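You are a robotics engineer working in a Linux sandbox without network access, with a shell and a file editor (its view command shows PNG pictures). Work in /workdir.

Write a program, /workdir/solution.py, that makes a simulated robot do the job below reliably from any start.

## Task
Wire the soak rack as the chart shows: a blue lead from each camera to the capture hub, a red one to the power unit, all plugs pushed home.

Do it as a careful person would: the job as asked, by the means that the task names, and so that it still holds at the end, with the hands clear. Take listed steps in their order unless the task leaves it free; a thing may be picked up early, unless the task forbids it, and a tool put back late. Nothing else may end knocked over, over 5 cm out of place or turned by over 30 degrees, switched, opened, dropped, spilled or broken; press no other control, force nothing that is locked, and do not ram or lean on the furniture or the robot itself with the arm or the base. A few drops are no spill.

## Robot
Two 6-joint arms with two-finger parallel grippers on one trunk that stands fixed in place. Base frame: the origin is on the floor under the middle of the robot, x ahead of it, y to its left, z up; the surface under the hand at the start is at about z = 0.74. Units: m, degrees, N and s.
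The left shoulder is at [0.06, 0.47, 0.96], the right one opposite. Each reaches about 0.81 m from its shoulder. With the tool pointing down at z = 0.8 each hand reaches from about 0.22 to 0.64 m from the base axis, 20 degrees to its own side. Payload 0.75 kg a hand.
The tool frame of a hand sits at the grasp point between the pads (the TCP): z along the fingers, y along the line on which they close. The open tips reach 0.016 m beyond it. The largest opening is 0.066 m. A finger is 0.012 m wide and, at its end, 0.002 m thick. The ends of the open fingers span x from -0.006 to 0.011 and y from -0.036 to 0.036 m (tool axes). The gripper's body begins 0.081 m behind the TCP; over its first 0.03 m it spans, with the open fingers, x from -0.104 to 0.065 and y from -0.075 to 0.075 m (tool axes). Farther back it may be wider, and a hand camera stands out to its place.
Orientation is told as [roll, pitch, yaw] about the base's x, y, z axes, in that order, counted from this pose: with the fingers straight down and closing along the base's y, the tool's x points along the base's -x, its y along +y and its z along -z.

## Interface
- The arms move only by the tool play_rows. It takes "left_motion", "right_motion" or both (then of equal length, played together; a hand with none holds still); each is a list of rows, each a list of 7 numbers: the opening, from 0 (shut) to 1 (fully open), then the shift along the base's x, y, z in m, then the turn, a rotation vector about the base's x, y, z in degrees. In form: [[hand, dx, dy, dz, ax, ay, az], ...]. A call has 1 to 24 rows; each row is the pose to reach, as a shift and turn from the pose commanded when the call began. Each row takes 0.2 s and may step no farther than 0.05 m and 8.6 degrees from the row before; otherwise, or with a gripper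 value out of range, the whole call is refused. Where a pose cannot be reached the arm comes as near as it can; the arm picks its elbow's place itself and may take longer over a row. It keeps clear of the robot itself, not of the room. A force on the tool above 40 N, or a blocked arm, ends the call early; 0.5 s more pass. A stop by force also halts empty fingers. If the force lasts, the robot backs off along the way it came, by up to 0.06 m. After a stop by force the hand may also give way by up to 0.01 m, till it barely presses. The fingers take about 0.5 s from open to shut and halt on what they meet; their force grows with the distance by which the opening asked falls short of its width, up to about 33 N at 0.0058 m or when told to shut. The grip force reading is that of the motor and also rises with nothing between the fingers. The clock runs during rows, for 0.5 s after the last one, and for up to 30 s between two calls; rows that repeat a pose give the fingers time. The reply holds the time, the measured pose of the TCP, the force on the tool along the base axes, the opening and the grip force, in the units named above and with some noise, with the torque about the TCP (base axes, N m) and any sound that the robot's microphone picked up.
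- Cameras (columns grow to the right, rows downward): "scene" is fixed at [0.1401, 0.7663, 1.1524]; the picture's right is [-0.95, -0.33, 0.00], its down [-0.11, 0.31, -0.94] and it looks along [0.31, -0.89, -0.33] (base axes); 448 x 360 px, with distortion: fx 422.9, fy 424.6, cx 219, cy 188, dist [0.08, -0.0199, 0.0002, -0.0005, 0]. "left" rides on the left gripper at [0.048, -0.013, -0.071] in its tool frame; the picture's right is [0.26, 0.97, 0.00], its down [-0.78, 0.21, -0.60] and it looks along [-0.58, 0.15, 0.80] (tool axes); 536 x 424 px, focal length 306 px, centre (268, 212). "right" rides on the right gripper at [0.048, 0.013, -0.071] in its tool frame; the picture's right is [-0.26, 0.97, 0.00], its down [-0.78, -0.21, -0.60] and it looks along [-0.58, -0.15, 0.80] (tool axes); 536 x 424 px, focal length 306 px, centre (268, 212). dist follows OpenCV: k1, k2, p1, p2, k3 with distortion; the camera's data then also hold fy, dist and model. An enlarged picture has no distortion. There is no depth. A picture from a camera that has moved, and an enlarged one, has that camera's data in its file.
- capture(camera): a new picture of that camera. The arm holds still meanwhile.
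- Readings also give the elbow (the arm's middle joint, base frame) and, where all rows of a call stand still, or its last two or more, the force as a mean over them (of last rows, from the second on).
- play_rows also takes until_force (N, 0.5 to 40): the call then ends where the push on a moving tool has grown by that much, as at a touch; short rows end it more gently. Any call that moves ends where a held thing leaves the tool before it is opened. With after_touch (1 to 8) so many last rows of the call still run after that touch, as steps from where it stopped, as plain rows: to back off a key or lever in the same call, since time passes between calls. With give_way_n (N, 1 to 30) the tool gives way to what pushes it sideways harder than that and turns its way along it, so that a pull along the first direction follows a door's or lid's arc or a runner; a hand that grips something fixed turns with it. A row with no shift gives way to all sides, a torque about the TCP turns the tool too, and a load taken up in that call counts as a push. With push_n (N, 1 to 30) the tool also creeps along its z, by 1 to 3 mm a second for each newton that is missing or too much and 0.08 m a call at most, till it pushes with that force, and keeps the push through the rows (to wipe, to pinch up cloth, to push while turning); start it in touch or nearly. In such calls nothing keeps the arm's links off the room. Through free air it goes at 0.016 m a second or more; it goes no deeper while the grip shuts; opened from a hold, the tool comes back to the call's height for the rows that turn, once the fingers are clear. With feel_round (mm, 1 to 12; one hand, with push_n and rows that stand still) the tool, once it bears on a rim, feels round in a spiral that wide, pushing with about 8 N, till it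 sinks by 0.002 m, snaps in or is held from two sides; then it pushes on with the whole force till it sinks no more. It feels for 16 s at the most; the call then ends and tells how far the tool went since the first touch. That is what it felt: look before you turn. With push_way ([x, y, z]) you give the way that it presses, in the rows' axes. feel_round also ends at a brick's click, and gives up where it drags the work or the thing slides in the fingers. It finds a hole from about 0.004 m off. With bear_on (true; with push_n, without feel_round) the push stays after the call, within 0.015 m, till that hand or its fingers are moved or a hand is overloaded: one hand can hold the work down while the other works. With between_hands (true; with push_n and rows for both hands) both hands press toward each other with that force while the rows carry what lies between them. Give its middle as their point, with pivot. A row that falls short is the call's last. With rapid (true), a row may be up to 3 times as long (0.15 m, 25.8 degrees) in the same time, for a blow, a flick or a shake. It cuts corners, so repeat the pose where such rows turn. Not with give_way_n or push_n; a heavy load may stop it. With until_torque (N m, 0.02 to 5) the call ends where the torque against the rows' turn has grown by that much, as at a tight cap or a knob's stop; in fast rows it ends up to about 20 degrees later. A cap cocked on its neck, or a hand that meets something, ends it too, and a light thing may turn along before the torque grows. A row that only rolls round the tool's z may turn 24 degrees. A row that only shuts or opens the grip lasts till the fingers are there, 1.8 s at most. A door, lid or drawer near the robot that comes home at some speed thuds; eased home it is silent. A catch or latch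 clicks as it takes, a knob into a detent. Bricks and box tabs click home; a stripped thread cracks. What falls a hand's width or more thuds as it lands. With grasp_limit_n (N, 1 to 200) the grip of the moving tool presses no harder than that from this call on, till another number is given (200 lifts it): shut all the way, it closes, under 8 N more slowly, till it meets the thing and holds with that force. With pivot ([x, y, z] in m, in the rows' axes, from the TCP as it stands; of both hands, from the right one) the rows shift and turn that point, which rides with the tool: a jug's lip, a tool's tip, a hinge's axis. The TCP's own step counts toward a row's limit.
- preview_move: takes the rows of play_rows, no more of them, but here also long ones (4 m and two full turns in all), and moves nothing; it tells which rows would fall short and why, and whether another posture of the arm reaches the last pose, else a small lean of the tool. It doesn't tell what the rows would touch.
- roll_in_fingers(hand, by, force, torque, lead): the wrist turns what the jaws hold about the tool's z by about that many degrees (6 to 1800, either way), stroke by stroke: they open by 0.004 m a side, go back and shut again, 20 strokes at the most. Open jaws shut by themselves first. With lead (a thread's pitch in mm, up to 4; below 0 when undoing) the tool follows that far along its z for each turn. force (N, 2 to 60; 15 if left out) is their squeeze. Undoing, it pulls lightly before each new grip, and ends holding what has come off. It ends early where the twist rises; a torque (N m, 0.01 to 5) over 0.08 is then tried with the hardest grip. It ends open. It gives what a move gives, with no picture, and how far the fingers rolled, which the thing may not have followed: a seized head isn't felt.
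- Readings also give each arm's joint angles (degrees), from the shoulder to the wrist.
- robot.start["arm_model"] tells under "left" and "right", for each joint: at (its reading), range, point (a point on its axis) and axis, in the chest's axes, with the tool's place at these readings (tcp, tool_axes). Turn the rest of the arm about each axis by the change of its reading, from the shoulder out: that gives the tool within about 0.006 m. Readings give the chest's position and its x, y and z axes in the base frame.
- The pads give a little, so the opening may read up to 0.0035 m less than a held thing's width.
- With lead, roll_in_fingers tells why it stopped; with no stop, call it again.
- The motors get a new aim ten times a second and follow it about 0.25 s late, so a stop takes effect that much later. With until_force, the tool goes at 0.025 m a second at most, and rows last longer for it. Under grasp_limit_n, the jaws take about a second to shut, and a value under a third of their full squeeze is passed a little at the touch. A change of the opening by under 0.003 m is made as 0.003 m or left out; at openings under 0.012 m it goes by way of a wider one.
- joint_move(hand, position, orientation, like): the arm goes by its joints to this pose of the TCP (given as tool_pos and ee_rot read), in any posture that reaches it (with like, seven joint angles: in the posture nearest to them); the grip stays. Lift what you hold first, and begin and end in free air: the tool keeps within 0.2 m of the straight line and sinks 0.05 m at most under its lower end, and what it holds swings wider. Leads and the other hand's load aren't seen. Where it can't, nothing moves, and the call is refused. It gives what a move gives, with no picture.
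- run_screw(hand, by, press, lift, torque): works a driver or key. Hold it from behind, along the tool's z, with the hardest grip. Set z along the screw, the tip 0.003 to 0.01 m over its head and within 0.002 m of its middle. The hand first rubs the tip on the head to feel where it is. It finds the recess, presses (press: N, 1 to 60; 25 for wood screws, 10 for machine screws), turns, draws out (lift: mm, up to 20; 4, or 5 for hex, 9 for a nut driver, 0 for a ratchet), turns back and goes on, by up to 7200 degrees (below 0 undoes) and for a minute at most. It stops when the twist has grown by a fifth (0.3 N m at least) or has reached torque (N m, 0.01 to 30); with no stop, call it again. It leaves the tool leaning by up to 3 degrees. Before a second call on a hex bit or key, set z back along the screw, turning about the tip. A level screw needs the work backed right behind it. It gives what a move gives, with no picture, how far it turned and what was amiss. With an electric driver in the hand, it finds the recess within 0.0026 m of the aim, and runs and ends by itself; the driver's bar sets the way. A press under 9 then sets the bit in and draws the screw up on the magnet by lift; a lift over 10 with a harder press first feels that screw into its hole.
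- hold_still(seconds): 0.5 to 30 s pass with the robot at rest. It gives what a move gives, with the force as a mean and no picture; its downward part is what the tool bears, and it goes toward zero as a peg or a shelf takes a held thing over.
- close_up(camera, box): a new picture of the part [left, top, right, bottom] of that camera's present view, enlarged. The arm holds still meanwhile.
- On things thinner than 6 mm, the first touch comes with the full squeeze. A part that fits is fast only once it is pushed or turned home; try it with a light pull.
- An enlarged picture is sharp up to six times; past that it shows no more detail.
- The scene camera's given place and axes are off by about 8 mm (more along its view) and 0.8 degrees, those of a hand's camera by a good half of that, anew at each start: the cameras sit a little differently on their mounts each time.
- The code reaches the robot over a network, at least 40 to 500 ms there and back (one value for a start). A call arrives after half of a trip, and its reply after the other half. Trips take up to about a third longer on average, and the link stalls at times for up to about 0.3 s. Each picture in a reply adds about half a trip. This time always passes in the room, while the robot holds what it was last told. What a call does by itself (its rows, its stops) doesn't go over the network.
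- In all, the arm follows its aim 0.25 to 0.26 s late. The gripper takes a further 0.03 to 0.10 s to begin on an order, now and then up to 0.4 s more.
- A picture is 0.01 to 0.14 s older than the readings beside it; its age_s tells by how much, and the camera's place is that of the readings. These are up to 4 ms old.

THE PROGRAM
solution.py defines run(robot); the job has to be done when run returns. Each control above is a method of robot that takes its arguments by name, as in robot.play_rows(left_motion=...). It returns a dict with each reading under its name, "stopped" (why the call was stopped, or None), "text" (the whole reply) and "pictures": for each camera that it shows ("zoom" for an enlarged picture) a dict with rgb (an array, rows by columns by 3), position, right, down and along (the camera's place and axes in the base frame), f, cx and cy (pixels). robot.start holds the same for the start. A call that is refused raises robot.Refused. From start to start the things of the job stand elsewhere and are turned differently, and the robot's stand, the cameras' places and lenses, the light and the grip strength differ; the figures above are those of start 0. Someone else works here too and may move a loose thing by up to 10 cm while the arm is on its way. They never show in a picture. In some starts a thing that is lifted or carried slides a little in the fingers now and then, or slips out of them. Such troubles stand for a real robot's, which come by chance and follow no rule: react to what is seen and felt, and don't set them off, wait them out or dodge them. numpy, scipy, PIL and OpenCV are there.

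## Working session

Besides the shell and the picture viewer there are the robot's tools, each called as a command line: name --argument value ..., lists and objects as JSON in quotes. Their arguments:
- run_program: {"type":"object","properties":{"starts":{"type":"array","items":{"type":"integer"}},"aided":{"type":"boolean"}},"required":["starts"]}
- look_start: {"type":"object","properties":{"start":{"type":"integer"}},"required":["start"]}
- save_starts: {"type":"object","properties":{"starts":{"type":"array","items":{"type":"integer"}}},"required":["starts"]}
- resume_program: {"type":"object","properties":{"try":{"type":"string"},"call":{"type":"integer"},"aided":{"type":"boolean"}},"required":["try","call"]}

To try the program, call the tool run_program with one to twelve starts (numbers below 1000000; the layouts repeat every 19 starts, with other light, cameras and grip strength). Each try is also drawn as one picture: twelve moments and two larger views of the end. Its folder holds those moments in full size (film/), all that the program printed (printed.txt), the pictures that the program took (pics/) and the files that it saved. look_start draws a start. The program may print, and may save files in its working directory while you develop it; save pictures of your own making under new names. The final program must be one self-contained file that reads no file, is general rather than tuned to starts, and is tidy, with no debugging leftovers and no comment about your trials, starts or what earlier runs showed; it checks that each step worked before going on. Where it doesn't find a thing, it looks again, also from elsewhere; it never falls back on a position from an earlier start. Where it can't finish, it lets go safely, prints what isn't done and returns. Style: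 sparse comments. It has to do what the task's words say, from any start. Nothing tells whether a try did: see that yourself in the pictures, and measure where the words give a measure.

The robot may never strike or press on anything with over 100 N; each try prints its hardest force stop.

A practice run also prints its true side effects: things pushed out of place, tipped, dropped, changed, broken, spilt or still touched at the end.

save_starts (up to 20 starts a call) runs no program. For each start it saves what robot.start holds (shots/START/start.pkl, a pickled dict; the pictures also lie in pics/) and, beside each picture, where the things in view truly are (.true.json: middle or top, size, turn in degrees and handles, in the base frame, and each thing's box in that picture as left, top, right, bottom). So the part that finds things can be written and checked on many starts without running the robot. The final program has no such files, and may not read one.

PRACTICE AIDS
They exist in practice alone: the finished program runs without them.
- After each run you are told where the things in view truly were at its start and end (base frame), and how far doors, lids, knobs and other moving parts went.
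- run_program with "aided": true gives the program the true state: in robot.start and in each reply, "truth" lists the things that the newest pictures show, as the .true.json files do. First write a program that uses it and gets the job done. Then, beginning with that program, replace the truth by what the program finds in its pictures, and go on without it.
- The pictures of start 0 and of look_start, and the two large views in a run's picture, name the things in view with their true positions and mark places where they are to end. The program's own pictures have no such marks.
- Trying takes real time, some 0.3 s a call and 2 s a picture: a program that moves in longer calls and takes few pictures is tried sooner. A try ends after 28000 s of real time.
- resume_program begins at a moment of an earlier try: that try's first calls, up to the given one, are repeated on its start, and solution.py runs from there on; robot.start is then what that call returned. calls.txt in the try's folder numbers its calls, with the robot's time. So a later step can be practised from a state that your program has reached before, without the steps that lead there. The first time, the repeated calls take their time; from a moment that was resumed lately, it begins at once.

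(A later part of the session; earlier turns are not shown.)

```bash
cd /workdir; cat src/p7_job.py
```

```text
# The job

SEARCH_PLACES = ((0.38, 0.15, 0.93), (0.43, 0.20, 0.89), (0.40, 0.12, 0.89), (0.43, 0.28, 0.90),
                 (0.32, 0.22, 0.93), (0.42, 0.08, 0.93), (0.30, 0.10, 0.93))
CALIBRATION_POSES = (((-0.13, 0.12, 0.13), -15, -35, 0), ((-0.10, 0.15, 0.10), -20, 0, 20),
                     ((-0.11, 0.20, 0.12), -10, -10, -25), ((-0.10, 0.22, 0.10), -5, 35, 0))
SURVEY_PLACES = ((-0.09, 0.36), (-0.20, 0.42), (-0.22, 0.30), (-0.22, 0.17), (-0.22, 0.04), (-0.09, 0.13))
CARRY_Z, HIGH_Z = 0.065, 0.14
TAUT = 0.28
# Aims at a socket, in mm outward and up: a pushing hand drifts toward the robot's middle.
AIMS = ((0.7, 0.3), (0.7, 0.3), (1.8, 0.3), (0.7, 1.5), (-0.5, 0.3), (0.7, -0.9), (2.0, 1.5), (-1.6, 0.3))


class Job:
    def __init__(self, robot):
        self.arms = [Arm(robot, side) for side in ("left", "right")]
        self.busy = None
        self.plugs = []
        self.carried = None
        self.views = []
        self.mirages = []  # places where cables only look like a plug

    def park(self, arm):
        arm.grip = 1.0
        place = apply(arm.model.base(), [0.32, 0.42 * arm.sign, 0.98])
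        arm.go(shifted(arm.T, z=max(0, 0.11 - arm.T[2, 3])), tool(place))

    def call_on(self, arm):
        if self.busy not in (None, arm):
            self.park(self.busy)
        self.busy = arm

    def nearest(self, T):
        return min(self.arms, key=lambda arm: arm.model.stretch(tool(middle(T))))

    # Looking

    def calibrate(self, arm):
        self.call_on(arm)
        for x, y, z in SEARCH_PLACES:
            arm.go(tool([x, y * arm.sign, z]))
            picture = arm.robot.capture(camera=arm.side)["pictures"][arm.side]
            if arm.model.find_bench(picture, arm.q):
                break
        else:
            raise Failed("the rack was not found")
        arm.look()
        for place, pitch, yaw, roll in CALIBRATION_POSES:
            goal = tool(np.multiply(place, [1, arm.sign, 1]), pitch, yaw * arm.sign, roll * arm.sign)
            if arm.ease(goal) > 2:
                arm.go(goal)
                arm.look()
        if len(arm.model.sightings) < 3:
            raise Failed("the labels on the rack were not made out")

    def read_wiring(self):
        """The hub's and the power unit's port for each camera."""
        columns = {}
        for (pitch, y), arm in itertools.product(((-32, 0.10), (-40, 0.16)), self.arms[::-1]):
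            for yaw in (15, 3, 27):
                goal = tool([-0.13, y * arm.sign, 0.22], pitch, -yaw * arm.sign)
                if arm.ease(goal) > 2:
                    self.call_on(arm)
                    arm.go(goal)
                    for column, reading in read_chart(arm.look()).items():
                        columns[column] = max(reading, columns.get(column, reading))
                if len(columns) == 3 and min(columns.values())[0] > 0.86:
                    log('chart', columns)  #D
                    return {colour: dict(zip(columns["camera"][1], map(int, columns[colour][1])))
                            for colour in SIZES}
        raise Failed("the chart could not be read")

    def overlook(self, arm, point, distance, yaw=0):
        """A picture of a point from as steeply above as the arm can manage."""
        for turn, pitch in itertools.product((np.clip(yaw, -40, 40), -25 * arm.sign), range(6, -45, -6)):
            goal = tool(point, pitch, turn) @ pose(None, [0, 0, -distance])
            if arm.ease(goal) > 5:
                self.call_on(arm)
                arm.grip = 1.0
                arm.go(shifted(arm.T, z=max(0, min(0.09, goal[2, 3]) - arm.T[2, 3])), goal)
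                self.views = self.views[-30:] + [arm.look()]
                return self.views[-1]
        return None

    def survey(self, aside=0.0):
        views = []
        for arm in sorted(self.arms, key=lambda arm: arm is not self.busy):
            for x, y in SURVEY_PLACES:
                views.append(self.overlook(arm, [x + aside / 2, (y + aside) * arm.sign, 0], 0.19))
                if views[-1]: keep('survey', views[-1])  #D
        return [view for view in views if view]

    def finds(self, views, colour):
        hulls = [plug.hull() for plug in self.plugs if plug.in_socket]
        return distinct([(T, share) for view in views for T, share in find_plugs(view, colour, hulls)
                         if share > 0.88 or all(norm(middle(T) - place) > 0.015 for place in self.mirages)])

    def find_leads(self):
        views = []
        for aside in (0.0, 0.04, -0.04, 0.02, -0.02):
            views += self.survey(aside)
            found = {colour: self.finds(views, colour) for colour in SIZES}
            log('found', {c: np.array([f[1] for f in found[c]]) for c in found})  #D
            if any(len(finds) > 8 and finds[8][1] > 0.85 for finds in found.values()):
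                views = []  # a plug has been moved between two pictures
            elif all(len(finds) >= 8 and finds[7][1] > 0.7 for finds in found.values()):
                break
        if min(map(len, found.values())) < 8:
            raise Failed("not all the plugs were found")
        return {colour: pair_up([Plug(colour, T) for T, _ in finds[:8]])
                for colour, finds in found.items()}

    def track(self, views, reach=0.045):
        """Follows the loose plugs as far as reach in the views; returns the poses found for them."""
        found = {}
        for colour in SIZES:
            loose = [plug for plug in self.plugs if plug.colour == colour and not plug.in_socket]
            finds = self.finds(views, colour)
            if not loose or not finds:
                continue
            ways = np.array([[norm(middle(T) - middle(plug.T)) for T, _ in finds] for plug in loose])
            allowed = ways < np.where(ways.min(0) < 0.008, 0.008, reach)
            costs = np.sqrt(ways + 0.002) + [0.6 * (1 - share) for _, share in finds]
            for i, j in zip(*linear_sum_assignment(np.where(allowed, costs, 0.9))):
                if allowed[i, j]:
                    found[loose[i]], share = finds[j]
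                    if ways[i, j] > 0.015: log('  moved', loose[i].name, fmt(loose[i].T), fmt(finds[j][0]), round(finds[j][1], 2))  #D
                    if share > 0.85 or ways[i, j] > 0.015:
                        loose[i].T = found[loose[i]]
        return found

    def look_closely(self, arm, plug):
        """Finds a loose plug near where it was; returns a close view of it, if it is there."""
        lookers = sorted(self.arms, key=lambda other: other is not arm)
        yaw = np.clip(heading(plug.T), -40, 40) * (1, -1, 0)[plug.misses % 3]
        if not any(self.overlook(looker, middle(plug.T), 0.10, yaw) for looker in lookers):
            return None
        keep('over', self.views[-1])  #D
        seen = self.track(self.views[-1:]).get(plug)
        close = self.busy.zoom(middle(plug.T), 2.5)
        guesses = [plug.T] if seen is None or seen is plug.T else [seen, plug.T]
        T, share = max((refit(close, plug.colour, T) for T in (*guesses, turned_round(guesses[0]))),
                       key=lambda fit: fit[1])
        others = [other for other in self.plugs if other is not plug]
        leaning, fit = seek_leaning(close, plug.colour, others) if share < 0.7 else (T, share)
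        if share < 0.7: log('  leaning', fmt(leaning), round(fit, 2), round(share, 2))  #D
        if fit > 0.75 and norm(middle(leaning) - middle(plug.T)) < 0.03:
            T, share = leaning, fit
        keep('close', close, colour=plug.colour, T=T); log('  close', fmt(T), round(share, 2), seen is not None)  #D
        taken = any(norm(middle(other.T) - middle(T)) < 0.009 for other in others)
        if share > (0.7 if seen is None and not plug.in_socket else 0.55) and not taken:
            plug.T, plug.misses = T, 0
            return close
        plug.misses += 1
        if share < 0.45 and fit < 0.55:
            self.mirages.append(middle(plug.T))
        if plug.in_socket:
            plug.T = lying(plug.colour, -0.035, plug.T[1, 3], 0)
        return None

    def inspect(self, arm, plug):
        """Finds a loose plug afresh, wherever it has got to; returns a close view of it."""
        close = self.look_closely(arm, plug)
        for aside in (0.0, 0.04):
            views = [] if close else self.survey(aside)
            for _ in range(4):
                if not close and plug in self.track(views, 0.4):
                    close = self.look_closely(arm, plug)
        if not close:
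            self.mirages = []
            raise Failed("it was not found")
        return close

    def is_home(self, arm, plug):
        """Looks whether a plug sits right home in its socket."""
        view = arm.zoom(middle(plug.socket), 2.5)
        T, share = best_fit(view, plug.colour, [shifted(plug.socket, x=x) for x in (0, -0.004, -0.008)],
                            [0.004, 0.001, 0.0003, 0.03, 0.01, 0.05], view.fingers)
        keep('home', view, colour=plug.colour, T=T); log('  home', fmt(inverse(plug.socket) @ T), round(share, 2))  #D
        if share > 0.45:
            plug.T = T
        return share > 0.45 and T[0, 3] > -0.0012

    # Handling

    def check_grip(self, arm, plug, by_neck=False):
        width, slack = (0.0065, 0.0035) if by_neck else (SIZES[plug.colour][0], 0.0015)
        if abs(arm.reading("opening") + 0.0013 - width) > slack:
            raise Failed(f"the fingers closed to {1000 * arm.reading('opening'):.0f} mm")

    def pick(self, plug, hold, close):
        """Takes a plug and draws it back from under any cable; returns its pose in the hand."""
        arm = hold.arm
        along, opening, room = choose_grip(close, plug, hold.by_neck)
        log('  grip', round(along * 1e3), round(opening * 1e3), round(room * 1e3, 1))  #D
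        self.call_on(arm)
        plug.fumbles += 1
        grasp = hold.pose(plug.T, along)
        arm.grip = opening / FULL_OPENING
        arm.go(shifted(grasp, z=0.08), shifted(grasp, z=0.028))
        arm.look()
        view = arm.zoom(middle(plug.T))
        T, share = refit(view, plug.colour, plug.T)
        keep('hover', view, colour=plug.colour, T=T); log('  hover', fmt(inverse(plug.T) @ T), round(share, 2))  #D
        if share < 0.5:
            raise Failed("it is no longer where it was")
        plug.T, grasp = T, hold.pose(T, along)
        if room < 0 and not hold.by_neck:  # a fingertip has to stay above a cable
            grasp = shifted(grasp, z=np.clip(0.006 - apply(grasp, FINGERTIP)[2], 0, 0.0025))
        arm.go(shifted(grasp, z=0.014), pace=0.008)
        arm.settle(shifted(grasp, z=0.014), 0.0015, 2)
        arm.go(grasp, pace=0.005)
        arm.settle(grasp, 0.001, 2)
        log('  at', mm(twist(grasp, arm.T)), hold.roll(T))  #D
        if arm.T[2, 3] > grasp[2, 3] + 0.0035:
            raise Failed("the fingers came down on something")
        held = hold.held(plug)
        held[:3, 3] = (inverse(arm.T) @ T)[:3, 3] * [1, 0, 1]
        self.carried = plug, held
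        arm.set_opening(0)
        arm.slacken()
        log('  closed', arm.reading('opening'))  #D
        self.check_grip(arm, plug, hold.by_neck)
        for draw in (0.03, 0.015, 0) if room < 0.008 or T[0, 3] > -0.05 else (0,):
            back = -draw * T[:3, 0] * [1, 1, 0]
            path = [moved(grasp, back + [0, 0, z]) for z in (0 if plug.in_socket else 0.004, 0.028)]
            if min(map(arm.ease, path)) > 0:
                break
        arm.go(*path, pace=0.012)
        plug.fumbles = 0
        if hold.by_neck: keep('neck', arm.look(), colour=plug.colour, T=arm.T @ held)  #D
        return held

    def carry(self, arm, plug, held, goal, height):
        """Crosses to a pose as high up as is asked and as the cable allows, to keep it off the others."""
        start, path = arm.T, []
        for share in np.linspace(0, 1, 5):
            T = moved(start, share * twist(goal, start))
            rear = apply(T @ held, [-BODY, 0, 0])
            level = height
            if plug.mate.seated:
                chord = norm((rear - apply(plug.mate.socket, [-BODY, 0, 0]))[:2])
                level = min(height, max(CARRY_Z, SOCKET_Z + np.sqrt(max(0, TAUT ** 2 - chord ** 2))))
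            rises = np.linspace(max(0, level - rear[2]), 0, 5)
            path.append(shifted(T, z=next((z for z in rises if arm.ease(shifted(T, z=z)) > 0), 0)))
        arm.go(*path, goal, pace=0.02)

    def measure(self, arm, plug, held):
        """Finds how a plug sits in the fingers."""
        self.check_grip(arm, plug)
        hand = arm.look().tool
        view = arm.zoom(middle(hand @ held))
        guesses = [varied(hand @ held, x, z, 0, pitch) for x, z, pitch in
                   itertools.product((0, -0.005, 0.005), (0, -0.003, 0.003), (0, 12, -12, 24, -24))]
        T, share = best_fit(view, plug.colour, guesses, [0.003, 0.001, 0.003, 0.02, 0.15, 0.015],
                            view.fingers[:1])
        keep('held', view, colour=plug.colour, T=T); log('  held', fmt(inverse(hand @ held) @ T), round(share, 2), 'labels', arm.view.labels, 'play', np.degrees(arm.model.play), 'tip in plug', apply(inverse(T) @ hand, FINGERTIP) * 1e3)  #D
        if share < 0.55:
            raise Failed("it could not be made out in the fingers")
        self.carried = plug, inverse(hand) @ T
        return self.carried[1]

    def line_up(self, arm, plug, held):
        """Brings a plug in front of its socket; returns its pose in the hand and the tool's seat."""
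        seat = best_seat(arm, plug, held)[1]
        for _ in range(4):
            arm.go(shifted(seat, x=-METAL - 0.022), pace=0.012)
            arm.lean([1, 0, 0])
            arm.go(shifted(seat, x=-METAL - 0.016), pace=0.004, steady=True)
            held = self.measure(arm, plug, held)
            ease, seat = best_seat(arm, plug, held)
            if ease < 1 or apply(seat, FINGERTIP)[0] > -0.007:
                raise Failed("it sits badly in the fingers")
            error = twist(seat, arm.T)
            log('  lined', mm(error), round(ease))  #D
            if norm(error[1:3]) < 0.004 and norm(error[3:]) < 0.06:
                break
        return held, seat

    def insert(self, arm, plug, held):
        above = shifted(best_seat(arm, plug, held)[1], z=CARRY_Z - SOCKET_Z)
        self.carry(arm, plug, held, shifted(above, x=-0.05), HIGH_Z if plug.mate.seated else 0.085)
        arm.go(shifted(above, x=-0.036), pace=0.02)
        for outward, up in AIMS:
            self.check_grip(arm, plug)
            held, seat = self.line_up(arm, plug, held)
            if self.push_home(arm, held, shifted(seat, -METAL, arm.sign * outward / 1000, up / 1000)):
                return
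        raise Failed("it did not go into its socket")

    def push_home(self, arm, held, mouth):
        def tip():
            return apply(arm.T @ held, [METAL, 0, 0]) - apply(mouth @ held, [METAL, 0, 0])

        def push(force, lean):
            """The harder the push, the less is spent on friction, which counts toward the force limit."""
            goal = moved(mouth, tip() + [0.0025, 0, 0])
            arm.way = way * lean
            arm.press(goal, force, apply(goal @ held, [METAL, 0, 0]))
            log('    push', force, tip() * 1e3, mm(twist(goal, arm.T))[3:], arm.reading('ft_force'), arm.snapped)  #D
            return norm(arm.reading("ft_force"))

        for depth in (-0.011, -0.007, -0.004, -0.0015, 0.001, 0.003):
            arm.go(shifted(mouth, x=depth), pace=0.003, steady=True)
            log('    step', tip() * 1e3, arm.reading('ft_force'))  #D
        arm.snapped, way = False, arm.way
        with contextlib.suppress(Failed):  # at the robot's force limit the plug is home or on the rim
            for force, lean in ((3, 1), (6.5, 1), (10, 0.7), (14, 0.4), (17, 0.2), (20, 0), (23, 0)):
                felt = push(force, lean)
                if arm.snapped or felt > 36 or force >= 10 and tip()[0] < 0.004 or tip()[0] > METAL + 0.004:
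                    break
            if arm.snapped and felt < 26:  # the catch takes a little before the end
                push(10, 0.4)
        depth = tip()[0]
        arm.trim = np.zeros(6)
        arm.slacken()
        log('    slack', tip() * 1e3)  #D
        return depth > METAL - (0.003 if arm.snapped else 0.0005)

    def let_go(self, arm, plug):
        arm.set_opening(max(arm.reading("opening"), SIZES[plug.colour][0]) + 0.008)
        self.carried = None
        start = arm.T
        arm.go(start @ pose(None, [0, 0, -0.025]), pace=0.008)
        arm.grip = 0.7
        arm.go(start @ pose(None, [0, 0, -0.06]), pace=0.015)

    def put_down(self, arm, plug, held, T, height=CARRY_Z):
        goal = resting_pose(arm, plug, held, T)
        if goal is None:
            raise Failed("it cannot be laid there")
        self.carry(arm, plug, held, shifted(goal, z=0.015), height)
        arm.go(goal, pace=0.005)
        arm.settle(goal, 0.0015, 2)
        plug.T = T
        self.let_go(arm, plug)

    def advance(self, plug):
        """Plugs a plug in, or else lays it where it can be taken better."""
        hold = plan_direct(self.arms, plug, plug.T)
        close = self.inspect(hold.arm if hold else self.nearest(plug.T), plug)
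        cramped = not plug.in_socket and needs_neck(close, plug)
        hold = not cramped and plan_direct(self.arms, plug, plug.T)
        log('  plan', hold and (hold.arm.side, hold.pitch))  #D
        if hold and (plug.in_socket or not hold.fouls(plug.T, self.plugs)):
            self.insert(hold.arm, plug, self.pick(plug, hold, close))
            self.let_go(hold.arm, plug)
            plug.T = plug.socket
            hold.arm.look()
            plug.seated = self.is_home(hold.arm, plug)
            if not plug.seated:
                raise Failed("it is not right home")
            return
        hold, T = plan_relay(self.arms, plug, self.plugs, clutter_map(self.views, plug), cramped)
        self.overlook(hold.arm, middle(T), 0.15)
        hold, T = plan_relay(self.arms, plug, self.plugs, clutter_map(self.views, plug), cramped)
        log('  relay', hold.arm.side, *hold[1:], fmt(T))  #D
        self.put_down(hold.arm, plug, self.pick(plug, hold, close), T, HIGH_Z if plug.mate.seated else CARRY_Z)

    def shift(self, plug, T):
        """Moves a loose plug to another pose on the table."""
        arms = sorted(self.arms, key=lambda arm: arm is not self.busy)
        hold = plan_shift(arms, plug, T)
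        close = self.inspect(hold.arm if hold else self.nearest(plug.T), plug)
        if norm(middle(plug.T) - middle(T)) > 0.012 or abs(heading(plug.T)) > 20:
            hold = plan_shift(arms, plug, T, needs_neck(close, plug))
            if not hold:
                raise Failed("it lies out of reach")
            log('  hold', hold.arm.side, *hold[1:])  #D
            self.put_down(hold.arm, plug, self.pick(plug, hold, close), T, 0.035)

    def tidy(self, leads):
        """Draws the loose leads back side by side, so that no finished cable will lie on a plug."""
        done = []
        while True:
            lead, moves = plan_tidying(leads, done)
            if not lead:
                self.track(self.survey(), 0.4)
                lead, moves = plan_tidying(leads, done)
            if not lead:
                return
            done.append(lead)
            for plug, T in moves:
                log('== tidy', plug.name, fmt(plug.T), fmt(T), 't', self.busy.reply['time'], 'pic', len(OUT))  #D
                self.attempt(self.shift, plug, T)
            view = self.overlook(self.busy, [ROW_X + 0.02, lane_of(lead), 0], 0.15)
            if view: keep('after', view)  #D
            self.track([view] if view else [])

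    def lay_aside(self, arm, plug, held):
        """Lays a held plug on a free place."""
        x, _, z = middle(arm.T @ held)
        back = shifted(arm.T, x=min(0, -0.075 - x))
        arm.go(back, shifted(back, z=max(0, CARRY_Z - z)), pace=0.012)
        plug.T = arm.T @ held
        for T in free_places(self.arms, plug, clutter_map(self.views + [arm.look()], plug)):
            if resting_pose(arm, plug, held, T) is not None:
                return self.put_down(arm, plug, held, T)
        self.put_down(arm, plug, held, lying(plug.colour, *middle(plug.T)[:2], heading(plug.T)))

    def recover(self):
        """Lays down whatever is held and lifts the hand clear."""
        arm = self.busy
        for _ in range(3):
            try:
                if self.carried:
                    plug, held = self.carried
                    T = arm.T @ held
                    if T[2, 3] > 0.014 and arm.reading("opening") > 0.002:
                        self.lay_aside(arm, plug, held)
                    else:
                        plug.T = lying(plug.colour, *middle(T)[:2], heading(T))
                        self.let_go(arm, plug)
                arm.go(shifted(arm.T, x=-0.005, z=max(0, 0.09 - arm.T[2, 3])), pace=0.015)
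                return
            except Failed as trouble:
                print("While letting go:", trouble)
        self.carried = None
        arm.set_opening(0.03)

    def attempt(self, step, plug, *more):
        try:
            step(plug, *more)
        except Failed as trouble:
            print(f"Trouble with the {plug.name}: {trouble}")
            log('  FAILED', trouble)  #D
            self.recover()
            count_failure()  #D

    def wire(self, plug):
        for _ in range(6):
            if not plug.seated:
                log('==', plug.name, fmt(plug.T), 't', self.busy.reply['time'], 'pic', len(OUT))  #D
                self.attempt(self.advance, plug)
            if any(arm.popped for arm in self.arms):
                self.review()

    def review(self):
        """Looks at every plug that has been pushed home."""
        for arm in self.arms:
            arm.popped = False
        for plug in sorted(self.plugs, key=lambda plug: plug.socket[1, 3] * self.busy.sign, reverse=True):
            arm = self.nearest(plug.socket)
            if plug.seated and self.overlook(arm, middle(plug.socket), 0.08):
                plug.seated = self.is_home(arm, plug)

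    def do(self):
        for arm in self.arms:
            self.park(arm)
        for arm in self.arms:
            self.calibrate(arm)
        wiring = self.read_wiring()
        leads = self.find_leads()
        both = leads["blue"] + leads["red"]
        self.plugs = [plug for lead in both for plug in lead]
        keep('mark', self.views[-1])  #D
        self.tidy(both)
        keep('mark', self.views[-1])  #D
        for colour in SIZES:
            assign(leads[colour], colour, wiring[colour])
        self.plugs = work_order(both, self.busy.model.base()[1, 3])
        for p in self.plugs: log(p.name, fmt(p.T), round(p.socket[1, 3], 3))  #D
        for _ in range(3):
            for plug in self.plugs:
                self.wire(plug)
            self.review()
            if all(plug.seated for plug in self.plugs):
                break


def run(robot):
    job = Job(robot)
    try:
        job.do()
    except (Failed, robot.Refused) as trouble:
        print("Stopping:", trouble)
        job.recover()
    except Enough: print('enough')  #D
    finally: dump()  #D
    if job.views: keep('mark', job.views[-1]); job.survey()  #D
    dump()  #D
    for arm in job.arms:
        job.park(arm)
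    left = [plug.name for plug in job.plugs if not plug.seated] if job.plugs else ["all the wiring"]
    print("Not done: " + ", ".join(left) if left else "All the plugs are home.")
```

resume_program --try "021_start32" --call 1152

```text
start 32: the program ran to its end; ended at 2153 s after 87 calls; force stops 1, the hardest at 40 N; side effects: none; picture: runs/023_start32/film.png
truly, at the start (base frame, m): data lead middle [0.336, 0.365, 0.742]; data plug middle [0.449, 0.388, 0.745], turned -87.0 degrees; data plug middle [0.451, 0.34, 0.745], turned -93.0 degrees; data lead middle [0.363, 0.289, 0.742]; data plug middle [0.474, 0.26, 0.745], turned -115.0 degrees; data plug middle [0.456, 0.216, 0.745], turned -117.0 degrees; data lead middle [0.273, 0.048, 0.742]; data plug middle [0.382, 0.089, 0.745], turned -82.0 degrees; data plug middle [0.389, 0.041, 0.745], turned -82.0 degrees; data lead middle [0.349, 0.026, 0.743]; data plug middle [0.461, 0.044, 0.745], turned -92.0 degrees; data plug middle [0.46, -0.004, 0.745], turned -92.0 degrees; power lead middle [0.364, -0.051, 0.742]; power plug middle [0.48, -0.042, 0.746], turned -98.0 degrees; power plug middle [0.474, -0.09, 0.746], turned -98.0 degrees; power lead middle [0.355, -0.125, 0.742]
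truly, at the end (base frame, m): data lead middle [0.408, 0.161, 0.756]; data plug middle [0.519, 0.213, 0.772], turned -90.0 degrees; data plug middle [0.519, 0.112, 0.772], turned -90.0 degrees; data lead middle [0.424, 0.162, 0.755]; data plug middle [0.519, 0.281, 0.772], turned -90.0 degrees; data plug middle [0.519, 0.042, 0.772], turned -90.0 degrees; data lead middle [0.449, 0.109, 0.763]; data plug middle [0.519, 0.246, 0.772], turned -88.0 degrees; data plug middle [0.519, -0.028, 0.772], turned 90.0 degrees; data lead middle [0.434, 0.043, 0.754]; data plug middle [0.519, 0.179, 0.772], turned -90.0 degrees; data plug middle [0.519, -0.098, 0.772], turned -90.0 degrees; power lead middle [0.434, -0.065, 0.755]; power plug middle [0.519, 0.078, 0.772], turned -90.0 degrees; power plug middle [0.519, -0.199, 0.772], turned -90.0 degrees; power lead middle [0.433, -0.129, 0.756]
True
```

```bash
cd /workdir; cat src/p1_geometry.py src/p2_bench.py src/p3_model.py
```

```text
"""Wires the soak rack as its chart shows.

All planning is done in the bench frame: origin on the table under the middle of the rack's
face, x into the rack, y to the left, z up. Each arm calibrates itself to that frame on the
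labels printed on the boxes, and keeps doing so with every picture that it takes.
"""
import base64
import contextlib
import functools
import itertools
import zlib
from typing import NamedTuple

import cv2
import numpy as np
from scipy.optimize import linear_sum_assignment


# Geometry

def rot(vector):
    return cv2.Rodrigues(np.asarray(vector, float))[0]


def rotvec(matrix):
    return cv2.Rodrigues(np.ascontiguousarray(matrix[:3, :3]))[0].ravel()


def pose(turn=None, place=(0, 0, 0)):
    out = np.eye(4)
    if turn is not None:
        out[:3, :3] = turn
    out[:3, 3] = place
    return out


def euler(roll, pitch, yaw):
    r, p, y = np.radians([roll, pitch, yaw])
    return rot([0, 0, y]) @ rot([0, p, 0]) @ rot([r, 0, 0])


def angles(R):
    """Roll, pitch and yaw."""
    return np.degrees(np.arctan2([R[2, 1], -R[2, 0], R[1, 0]], [R[2, 2], np.hypot(*R[:2, 0]), R[0, 0]]))


def inverse(T):
    return pose(T[:3, :3].T, -T[:3, :3].T @ T[:3, 3])


def apply(T, points):
    return np.asarray(points, float) @ T[:3, :3].T + T[:3, 3]


def twist(goal, now):
    """Shift and turn that take one pose to another."""
    return np.r_[goal[:3, 3] - now[:3, 3], rotvec(goal[:3, :3] @ now[:3, :3].T)]


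def moved(T, step):
    turn = rot(step[3:]) @ T[:3, :3] if len(step) > 3 else T[:3, :3]
    return pose(turn, T[:3, 3] + step[:3])


def heading(T):
    return angles(T)[2]


def wrap(degrees):
    return (degrees + 180) % 360 - 180


norm = np.linalg.norm
DOWN = np.diag([-1.0, 1, -1])


def tint(rgb, colour):
    """Positive on things of that colour, near zero on grey ones, negative on the mat."""
    own, green = rgb[..., 2 if colour == "blue" else 0], rgb[..., 1]
    return (own - green) / (own + green + 6)


class View:
    """A picture with the pose of its camera."""

    def __init__(self, picture, T):
        self.rgb = picture["rgb"]
        self.f = picture["f"]
        self.centre = np.array([picture["cx"], picture["cy"]]) - 0.5
        self.size = np.array(self.rgb.shape[1::-1])
        self.smooth = cv2.GaussianBlur(self.rgb.astype(np.float32), (0, 0), 0.7)
        self.T = T

    def local(self, points):
        return (np.asarray(points, float) - self.T[:3, 3]) @ self.T[:3, :3]

    def project(self, points):
        c = self.local(points)
        return c[..., :2] / np.maximum(c[..., 2:], 1e-3) * self.f + self.centre

    def slopes(self, points):
        """Change of the points' pixels as the points move."""
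        c = self.local(points)
        d = np.zeros((len(c), 2, 3))
        d[:, 0, 0] = d[:, 1, 1] = 1
        d[:, :, 2] = -c[:, :2] / c[:, 2:]
        return (self.f / c[:, 2])[:, None, None] * d @ self.T[:3, :3].T

    def flatten(self, image, origin, across, down, size):
        """The image as it lies on a plane, whose pixel steps are across and down."""
        K = np.array([[self.f, 0, self.centre[0]], [0, self.f, self.centre[1]], [0, 0, 1]])
        H = K @ self.T[:3, :3].T @ np.c_[across, down, np.asarray(origin) - self.T[:3, 3]]
        return cv2.warpPerspective(image, H, size, flags=cv2.INTER_LINEAR | cv2.WARP_INVERSE_MAP)


def camera_pose(picture):
    axes = np.c_[picture["right"], picture["down"], picture["along"]]
    return pose(rot(rotvec(axes)), picture["position"])


def sample(image, pixels):
    pixels = np.asarray(pixels, np.float32)
    return cv2.remap(image, pixels[..., 0], pixels[..., 1], cv2.INTER_LINEAR,
                     borderMode=cv2.BORDER_REPLICATE)


# The bench and its labels

SOCKET_Z = 0.0323
BOX_TOP = SOCKET_Z + 0.0344
BOX_Y = {"blue": 0.240, "red": -0.240}
PORT_PITCH = 0.034
BAY_PITCH = 0.070
CAMERAS = "ABCD"
BOXES = np.array([[[0, -0.32, 0], [0.09, 0.32, BOX_TOP]], [[0.015, -0.135, 0], [0.09, 0.135, 0.112]]])

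GLYPH_HEIGHT = 32
GLYPH_WIDTHS = {"1": 22, "2": 22, "3": 22, "4": 25, "A": 31, "B": 29, "C": 30, "D": 29,
                "DATA": 114, "POWER": 163, "CAPTURE": 210, "HUB": 94, "UNIT": 92}
GLYPH_BITS = (
    "eNqNlj3O3DYQhkegEbkwzAsESx/hA9JsESyv5HRbCCKDFClzBPsmUZ3mu0CAsEsZIhUNMJy8Q1Jeaf/gBR7sH8n5"
    "e2dEtZAZgfZkjEBkTmAGE+AHLwcI/z9j9OS0H9h4xdaP7LwGhgtZzuQ+JXImUTFpyDapZPKYTDHRMgfjeAHeWIZP"
    "Bf4lMkMgSzQsox8izk3GY6NX2XlVnB9KJnJ5XGxqmDSGStbByrmOvxRXuGKzyya5NEYbifQCPJEFztPAnhTQwPyD"
    "KF498Qgrox+T9iaO3sILhz1M+o9HOSJCBiq6v5PquZH/WNKLj4yPiBIpQeDyEQnAx0/E2RAHi8WGMkA6iCMohhz/"
    "LsWBm/UIVJDT+qWdq7jZqfYUP3ld8vWcrCvIZUAuw+w4FugAuawgnzgquIQ8tpyaWN2BcVSfg2Z4D3OIL9ugs9TM"
    "ERVobUbtrJAa5pr+/0nWyh7Zixpks0A0i4IeVFReLYMfPHzKj2ItYrzbqnq5ZS4N+Ab/RF+wY5PN2Jrgf9StTovE"
    "hWKQxPkjkiy5uIf4vTI9QOISIPBioWsTRrGV9MbeIPZcaRnZv74DB4AjlCwAWDgiVOhC9umuK8cnBHkgtwDqyOcE"
    "yqmu0U1G0D7HekYN0oIRDOUIf89E7wHdY+pIHTo3OZme7FsRG/uYWGIqtVdc1dQmJksuoC8g9xlgziAmgF7ZxeR6"
    "TEONqfchlZ6/95hM6Z6/85jnPERKD5g6swJjJPdbxOmhI+0p4wSR3JSOmuJbnyx62ydRJ5lv0EQWbUwN0Ys93/bH"
    "Tkuu68hG9MhGt6rpqMqD1PLVhapfYZG6CQFkyV0grjpqmqp1MJd6oBY4V2wEW/dgFRxysVPPSrUGw3qO4q4l1d+t"
    "nFPkf6xbWk1Da8jY/Dpepexl02+847+Sx3CaVDidN0zy27hsOWxov6nGmfzpY9PD4aZUzH9udH1Bc5LaT3fIlURJ"
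    "ZXxnYZkVBzdyrLOQf8VY+qUYHgo0MiMjJ0jpHelYp1Sfn1UbZjtDF3U9Q+uMSRvyRRNXs1NhdiqZnUljfo6LCjI/"
    "N6G+odZ/h1Yn3eqkeg+iqGo3V9Brufed9F/Y959pjzlfxSD9q7Z6Gkrr832+P8CHdX7wbU/maUiYE53hlrnjkHv3"
    "Kv3YetIAjZ4c4U7t/v6avoH5wTyrM0J8erL33HV87Pr90PQkz6sAIkjbmbnJy6lzfcey/XdZI4+2lfqsArHjLfPN"
    "2Hlp9utd7oYfvpRZ5lmnzredrkXL5aJltWr5tQiGfwa+6hnLDkOuWtr3kv1L/Cz37M+4s6Fnd8x7ao/vufTwNPiq"
    "+7fQ8JHefe8e2Km8/l3aFfDb+KjDm23deaNPW+t2d1ZJnZd7dW61rnc112v6DCe6+MlrsZk7qSM6Ci/Ht3RnbhX3"
    "BJl/Z9zxVqYHSF0wm0HE/S83vcndD+h6n17vf6Nvc4EXvhNzy5Paxu2u4l+/8/r83+xPndhzWvv6Qbxfr36d7Prk"
    "sfWZvGAURTybcrvimDoYQvuhrdxqdHtWi+PGbu73z3szq9h/P9/cdeZ+AbmGh1rTa52t9sWGh5OU+zn/AwV3U0Q=")


def load_stencils():
    bits = np.unpackbits(np.frombuffer(zlib.decompress(base64.b64decode(GLYPH_BITS)), np.uint8))
    sheet = bits.reshape(-1, GLYPH_HEIGHT).T
    cuts = np.cumsum(list(GLYPH_WIDTHS.values()))[:-1]
    shapes = dict(zip(GLYPH_WIDTHS, np.split(sheet, cuts, axis=1)))
    shapes["slot"] = np.pad(np.zeros((26, 61)), 3, constant_values=1)
    shapes["jack"] = np.abs(np.hypot(*(np.mgrid[:32, :32] - 15.5)) - 14.4) < 1.6
    return {name: np.pad(shape.astype(np.float32), 7) for name, shape in shapes.items()}


def port_y(colour, number):
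    return BOX_Y[colour] + (2.5 - number) * PORT_PITCH


def bay_y(camera, colour=None):
    side = {"blue": 0.5, "red": -0.5, None: 0}[colour]
    return (1.5 - CAMERAS.index(camera)) * BAY_PITCH + side * PORT_PITCH


def list_labels():
    """Each label's stencil name, its centre, and its steps for one stencil pixel."""
    labels = []

    def front(name, y, above, height):
        e = height / GLYPH_HEIGHT
        labels.append((name, *np.array([[0, y, SOCKET_Z + above], [0, -e, 0], [0, 0, -e]])))

    def top(name, y, x, height):
        e = height / GLYPH_HEIGHT
        labels.append((name, *np.array([[x, y, BOX_TOP], [0, -e, 0], [-e, 0, 0]])))

    for colour, shape, height in (("blue", "slot", 0.0071), ("red", "jack", 0.0079)):
        for number, aside in zip(range(1, 5), (-0.0002, 0.0002, 0.0002, 0.0001)):
            y = port_y(colour, number)
            front(str(number), y + aside, 0.0211, 0.0134)
            top(str(number), y + aside, 0.0143, 0.0163)
            front(shape, y, 0, height)
        for camera in CAMERAS:
            front(shape, bay_y(camera, colour), 0, height)
    for camera in CAMERAS:
        front(camera, bay_y(camera), 0.0231, 0.0133)
        top(camera, bay_y(camera), 0.0124, 0.0163)
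        front("DATA", bay_y(camera, "blue"), -0.01685, 0.0059)
        front("POWER", bay_y(camera, "red"), -0.01685, 0.0046)
    top("CAPTURE", BOX_Y["blue"] + 0.0190, 0.0504, 0.0113)
    top("HUB", BOX_Y["blue"] - 0.0396, 0.0504, 0.0113)
    top("POWER", BOX_Y["red"] + 0.0230, 0.0505, 0.0130)
    top("UNIT", BOX_Y["red"] - 0.0350, 0.0505, 0.0133)
    return labels


STENCILS = load_stencils()
LABELS = list_labels()


def label_scores(view, white, label, reach):
    """How well a label matches at each shift from where it is expected."""
    name, centre, across, down = label
    stencil = STENCILS[name]
    h, w = stencil.shape
    frame = np.array([[0, 0], [w, 0], [w, h], [0, h]]) - 0.5
    corners = centre + np.outer(frame[:, 0] - (w - 1) / 2, across)
    corners += np.outer(frame[:, 1] - (h - 1) / 2, down)
    if view.local(corners)[:, 2].min() < 0.02:
        return None
    px = view.project(corners)
    lo, hi = np.floor(px.min(0)).astype(int), np.ceil(px.max(0)).astype(int) + 1
    a, b = np.maximum(lo - reach, 0), np.minimum(hi + reach, view.size)
    area = cv2.contourArea(px.astype(np.float32), True)
    if (b - a < hi - lo + 2).any() or area < 7 * norm(np.diff(px[:3], axis=0), axis=1).max():
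        return None
    fine = 3 if area < 6000 else 1
    H = cv2.getPerspectiveTransform(frame.astype(np.float32),
                                    ((px - lo + 0.5) * fine - 0.5).astype(np.float32))
    size = tuple(int(v) for v in hi - lo)
    both = cv2.warpPerspective(np.dstack([stencil, np.ones_like(stencil)]), H,
                               (size[0] * fine, size[1] * fine))
    both = cv2.resize(both, size, interpolation=cv2.INTER_AREA)
    scores = cv2.matchTemplate(white[a[1]:b[1], a[0]:b[0]],
                               cv2.GaussianBlur(both[..., 0], (0, 0), 0.7), cv2.TM_CCOEFF_NORMED,
                               mask=(both[..., 1] > 0.5).astype(np.float32))
    scores[~(np.abs(scores) < 1.001)] = 0
    out = np.zeros((2 * reach + 1,) * 2, np.float32)
    x, y = a - lo + reach
    out[y:y + scores.shape[0], x:x + scores.shape[1]] = scores
    return out


def peak(scores):
    """Place of the best score from the middle, to a fraction of a pixel, and that score."""
    y, x = np.unravel_index(np.argmax(scores), scores.shape)
    n = np.pad(scores, 1)[y:y + 3, x:x + 3].astype(float)
    slope = np.array([n[1, 2] - n[1, 0], n[2, 1] - n[0, 1]]) / 2
    mixed = (n[2, 2] + n[0, 0] - n[0, 2] - n[2, 0]) / 4
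    bend = np.array([[n[1, 2] + n[1, 0] - 2 * n[1, 1], mixed],
                     [mixed, n[2, 1] + n[0, 1] - 2 * n[1, 1]]])
    if (n == 0).any() or np.linalg.det(bend) < 1e-9:
        return np.zeros(2), 0
    step = np.clip(np.linalg.solve(bend, slope), -1, 1)
    return np.array([x, y]) - step - (len(scores) - 1) / 2, n[1, 1]


def fit_camera(view, points, pixels, expected, spread):
    """Moves the view's camera to fit; returns the errors and the fit's normal equations."""
    prior = np.linalg.inv(spread)
    for soft in (20, 8, 3, 1.5, 1, 1, 1):
        slopes = view.slopes(points)
        J = -np.concatenate([slopes, np.cross((points - view.T[:3, 3])[:, None], slopes)], 2)
        error = pixels - view.project(points)
        weight = 1 / (1 + (norm(error, axis=1) / soft) ** 2) / 0.35 ** 2
        info = np.einsum("n,nia,nib->ab", weight, J, J)
        pull = np.einsum("n,nia,ni->a", weight, J, error)
        step = np.linalg.solve(info + prior, pull + prior @ twist(expected, view.T))
        view.T = moved(view.T, step)
    return norm(error, axis=1), info, pull - info @ step


def find_labels(view, spread):
    """Corrects the view's camera pose, known within the covariance spread, on the labels."""
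    expected = view.T
    white = cv2.GaussianBlur(view.rgb.min(2).astype(np.float32), (0, 0), 0.5)
    distance = max(0.08, norm(view.T[[0, 2], 3] - [0, SOCKET_Z]))
    doubt = np.sqrt(np.diag(spread))
    reach = int(np.clip(2.5 * view.f * np.hypot(doubt[:3].max() / distance, doubt[3:].max()), 8, 60))
    if reach > 16:
        maps = [(label, label_scores(view, white, label, reach)) for label in LABELS
                if label[0] not in ("slot", "jack")]
        maps = [(label, m) for label, m in maps if m is not None]
        if len(maps) < 3:
            return 0, None, None
        votes = sum(cv2.dilate(np.clip(m - 0.5, 0, 1) ** 2, np.ones((17, 17))) for _, m in maps)
        y, x = np.unravel_index(np.argmax(cv2.GaussianBlur(votes, (0, 0), 3)), votes.shape)
        window = np.zeros_like(votes)
        window[max(0, y - 12):y + 13, max(0, x - 12):x + 13] = 1
        hits = [(label[1], *peak(m * window)) for label, m in maps]
        hits = [(point, view.project(point) + shift) for point, shift, s in hits if s > 0.68]
        if len(hits) < 3:
            return 0, None, None
        fit_camera(view, *map(np.array, zip(*hits)), expected, spread)
    for near in (min(reach, 12), 4):
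        hits = []
        for label in LABELS:
            scores = label_scores(view, white, label, near)
            shift, score = (None, 0) if scores is None else peak(scores)
            if score > (0.66 if label[0] in ("slot", "jack") else 0.8):
                hits.append((label[1], view.project(label[1]) + shift))
        if not hits:
            view.T = expected
            return 0, None, None
        errors, info, pull = fit_camera(view, *map(np.array, zip(*hits)), expected, spread)
    return int((errors < 1.5).sum()), info, pull


# Arm model

JOINTS = [0, 1, 3, 4, 5, 6]
MOUNTS = {side: pose(rot(rotvec(np.array([[0.2560 * s, -0.7757, -0.5768],
                                          [0.9667, 0.2054 * s, 0.1529 * s],
                                          [0.0, -0.5968, 0.8024]]))), [0.048, -0.0127 * s, -0.071])
          for side, s in (("left", 1), ("right", -1))}
# Unknowns: joint offsets, camera mount, the bench's pose, sag of the joints, link lengths.
PRIOR = np.r_[0.025, 0.012, 0.012, 0.06, 0.03, 0.06, [0.005] * 3, [0.008] * 3,
              0.04, 0.04, 0.01, 0.004, 0.004, 0.03, 0.002, 0.002, 0.01, 0.002, 0.002]
PLAY = np.radians([0.05, 0.05, 0.07, 0.12, 0.12, 0.12])


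class Model:
    """Kinematics of one arm, as read and as it truly stands in the bench frame."""

    def __init__(self, start, side):
        data = start["arm_model"][side]
        self.at = np.radians(data["at"])[JOINTS]
        self.limits = np.radians(data["range"])[JOINTS]
        self.axes = np.array(data["axis"])[JOINTS]
        self.axes /= norm(self.axes, axis=1, keepdims=True)
        self.points = np.array(data["point"])[JOINTS] + start["chest position"]
        self.tool = pose(rot(rotvec(np.array(data["tool_axes"]).T)),
                         np.add(data["tcp"], start["chest position"]))
        self.mount = MOUNTS[side]
        self.bench = np.eye(4)
        self.unknowns = np.zeros(len(PRIOR))
        self.spread = np.diag(PRIOR ** 2)
        self.play = np.zeros(6)
        self.sightings = []

    def chain(self, q):
        """The tool's pose in the base frame, with the joints' axes and places."""
        R, t = np.eye(3), np.zeros(3)
        axes, points = np.empty((2, 6, 3))
        for k, (axis, point) in enumerate(zip(self.axes, self.points)):
            axes[k], points[k] = R @ axis, R @ point + t
            R = R @ rot(axis * (q[k] - self.at[k]))
            t = points[k] - R @ point
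        return pose(R, t) @ self.tool, axes, points

    def read(self, q):
        T, axes, points = self.chain(q)
        return T, np.r_[np.cross(axes, T[:3, 3] - points).T, axes.T]

    def true(self, q):
        """The tool's pose in the bench frame and its Jacobian."""
        T, axes, points, _, _ = self.corrected(q, self.play)
        return T, np.r_[np.cross(axes, T[:3, 3] - points).T, axes.T]

    @staticmethod
    def loads(T, axes, points):
        """Gravity's torque on the shoulder, the elbow and the wrist."""
        masses = np.array([points[2], points[4], T[:3, 3]]) * [[7], [7], [4]]
        arms = np.cumsum(masses[::-1], 0)[::-1] - points[[1, 2, 4]] * [[18], [11], [4]]
        return arms[:, 0] * axes[[1, 2, 4], 1] - arms[:, 1] * axes[[1, 2, 4], 0]

    def corrected(self, q, play):
        u = self.unknowns
        loads = self.loads(*self.chain(q))
        q = q + u[:6] + play
        q[[1, 2, 4]] += u[18:21] * loads
        T, axes, points = self.chain(q)
        B = self.base()
        points = apply(B, points)
        links = np.array([points[2] - points[1], points[4] - points[2]])
        links /= norm(links, axis=1, keepdims=True)
        return moved(B @ T, u[21:23] @ links), axes @ B[:3, :3].T, points, loads, links

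    def base(self):
        return pose(rot(self.unknowns[15:18]), self.unknowns[12:15]) @ self.bench

    def stretch(self, goal):
        """Distance from the shoulder to the wrist at a pose of the tool."""
        wrist = apply(goal @ inverse(self.tool), self.points[4])
        return norm(wrist - apply(self.base(), self.points[1]))

    def lens(self):
        """The camera's pose in the tool frame."""
        return moved(self.mount, self.unknowns[6:12])

    def camera(self, q, play):
        """The camera's pose, and how it moves with the unknowns and with the joints."""
        T, axes, points, loads, links = self.corrected(q, play)
        C = T @ self.lens()
        J = np.r_[np.cross(axes, C[:3, 3] - points).T, axes.T]
        H = np.zeros((6, len(PRIOR)))
        H[:, :6] = J
        H[:3, 6:9] = H[3:, 9:12] = T[:3, :3]
        H[:, 12:18] = np.eye(6)
        H[:3, 15:18] = np.cross(np.eye(3), C[:3, 3] - self.unknowns[12:15]).T
        H[:, 18:21] = J[:, [1, 2, 4]] * loads
        H[:3, 21:23] = links.T
        return C, H, J

    def solve(self, goal, q, forward):
        """Joint angles near q for a pose, and the distance and angle left over."""
        for _ in range(25):
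            T, J = forward(q)
            error = twist(goal, T) * [1, 1, 1, 0.2, 0.2, 0.2]
            J = J * np.array([1, 1, 1, 0.2, 0.2, 0.2])[:, None]
            step = np.linalg.solve(J.T @ J + 1e-5 * np.eye(6), J.T @ error)
            if norm(error) < 2e-5 or np.abs(step).max() < 1e-5:
                break
            q = q + step * min(1, 0.25 / np.abs(step).max())
            q = np.clip(q, *self.limits.T)
        return q, norm(error)

    def view(self, picture, q, learn=True):
        """The picture with its camera placed in the bench frame, and the count of labels seen."""
        q, _ = self.solve(camera_pose(picture) @ inverse(self.mount), q, self.read)
        C, H, J = self.camera(q, np.zeros(6))
        noise = (J * PLAY ** 2) @ J.T + np.diag([2e-4] * 3 + [5e-4] * 3) ** 2
        view = View(picture, C)
        view.labels, info, pull = find_labels(view, H @ self.spread @ H.T + noise)
        if learn and view.labels >= (1 if len(self.sightings) > 3 else 6):
            soften = np.linalg.inv(np.eye(6) + info @ noise)
            self.sightings.append((q, view.T, soften @ info, soften @ pull))
            self.calibrate()
            C, _, J = self.camera(q, np.zeros(6))
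            self.play = PLAY ** 2 * (J.T @ soften @ (info @ twist(view.T, C) + pull))
        elif learn:
            view.T, self.play = C, np.zeros(6)
        return view

    def calibrate(self):
        for _ in range(4 if len(self.sightings) < 8 else 1):
            normal, right = np.diag(PRIOR ** -2), -self.unknowns / PRIOR ** 2
            for q, seen, info, pull in self.sightings:
                C, H, _ = self.camera(q, np.zeros(6))
                error = twist(seen, C)
                weight = 1 / (1 + error @ info @ error / 60) if len(self.sightings) >= 8 else 1
                normal = normal + weight * H.T @ info @ H
                right = right + weight * H.T @ (info @ error + pull)
            self.spread = np.linalg.inv(normal)
            self.unknowns = self.unknowns + self.spread @ right

    def find_bench(self, picture, q):
        """Searches a picture for the boxes, wherever they stand ahead."""
        best, found = 0, None
        for x, y in itertools.product((0.54, 0.48, 0.60), sorted(np.arange(-4, 5) * 0.05, key=abs)):
            self.bench = pose(None, [-x, -y, -0.74])
            count = self.view(picture, q, learn=False).labels
            if count > best:
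                best, found = count, self.bench
            if best >= 16:
                break
        self.bench = found if best >= 8 else np.eye(4)
        return best >= 8
```

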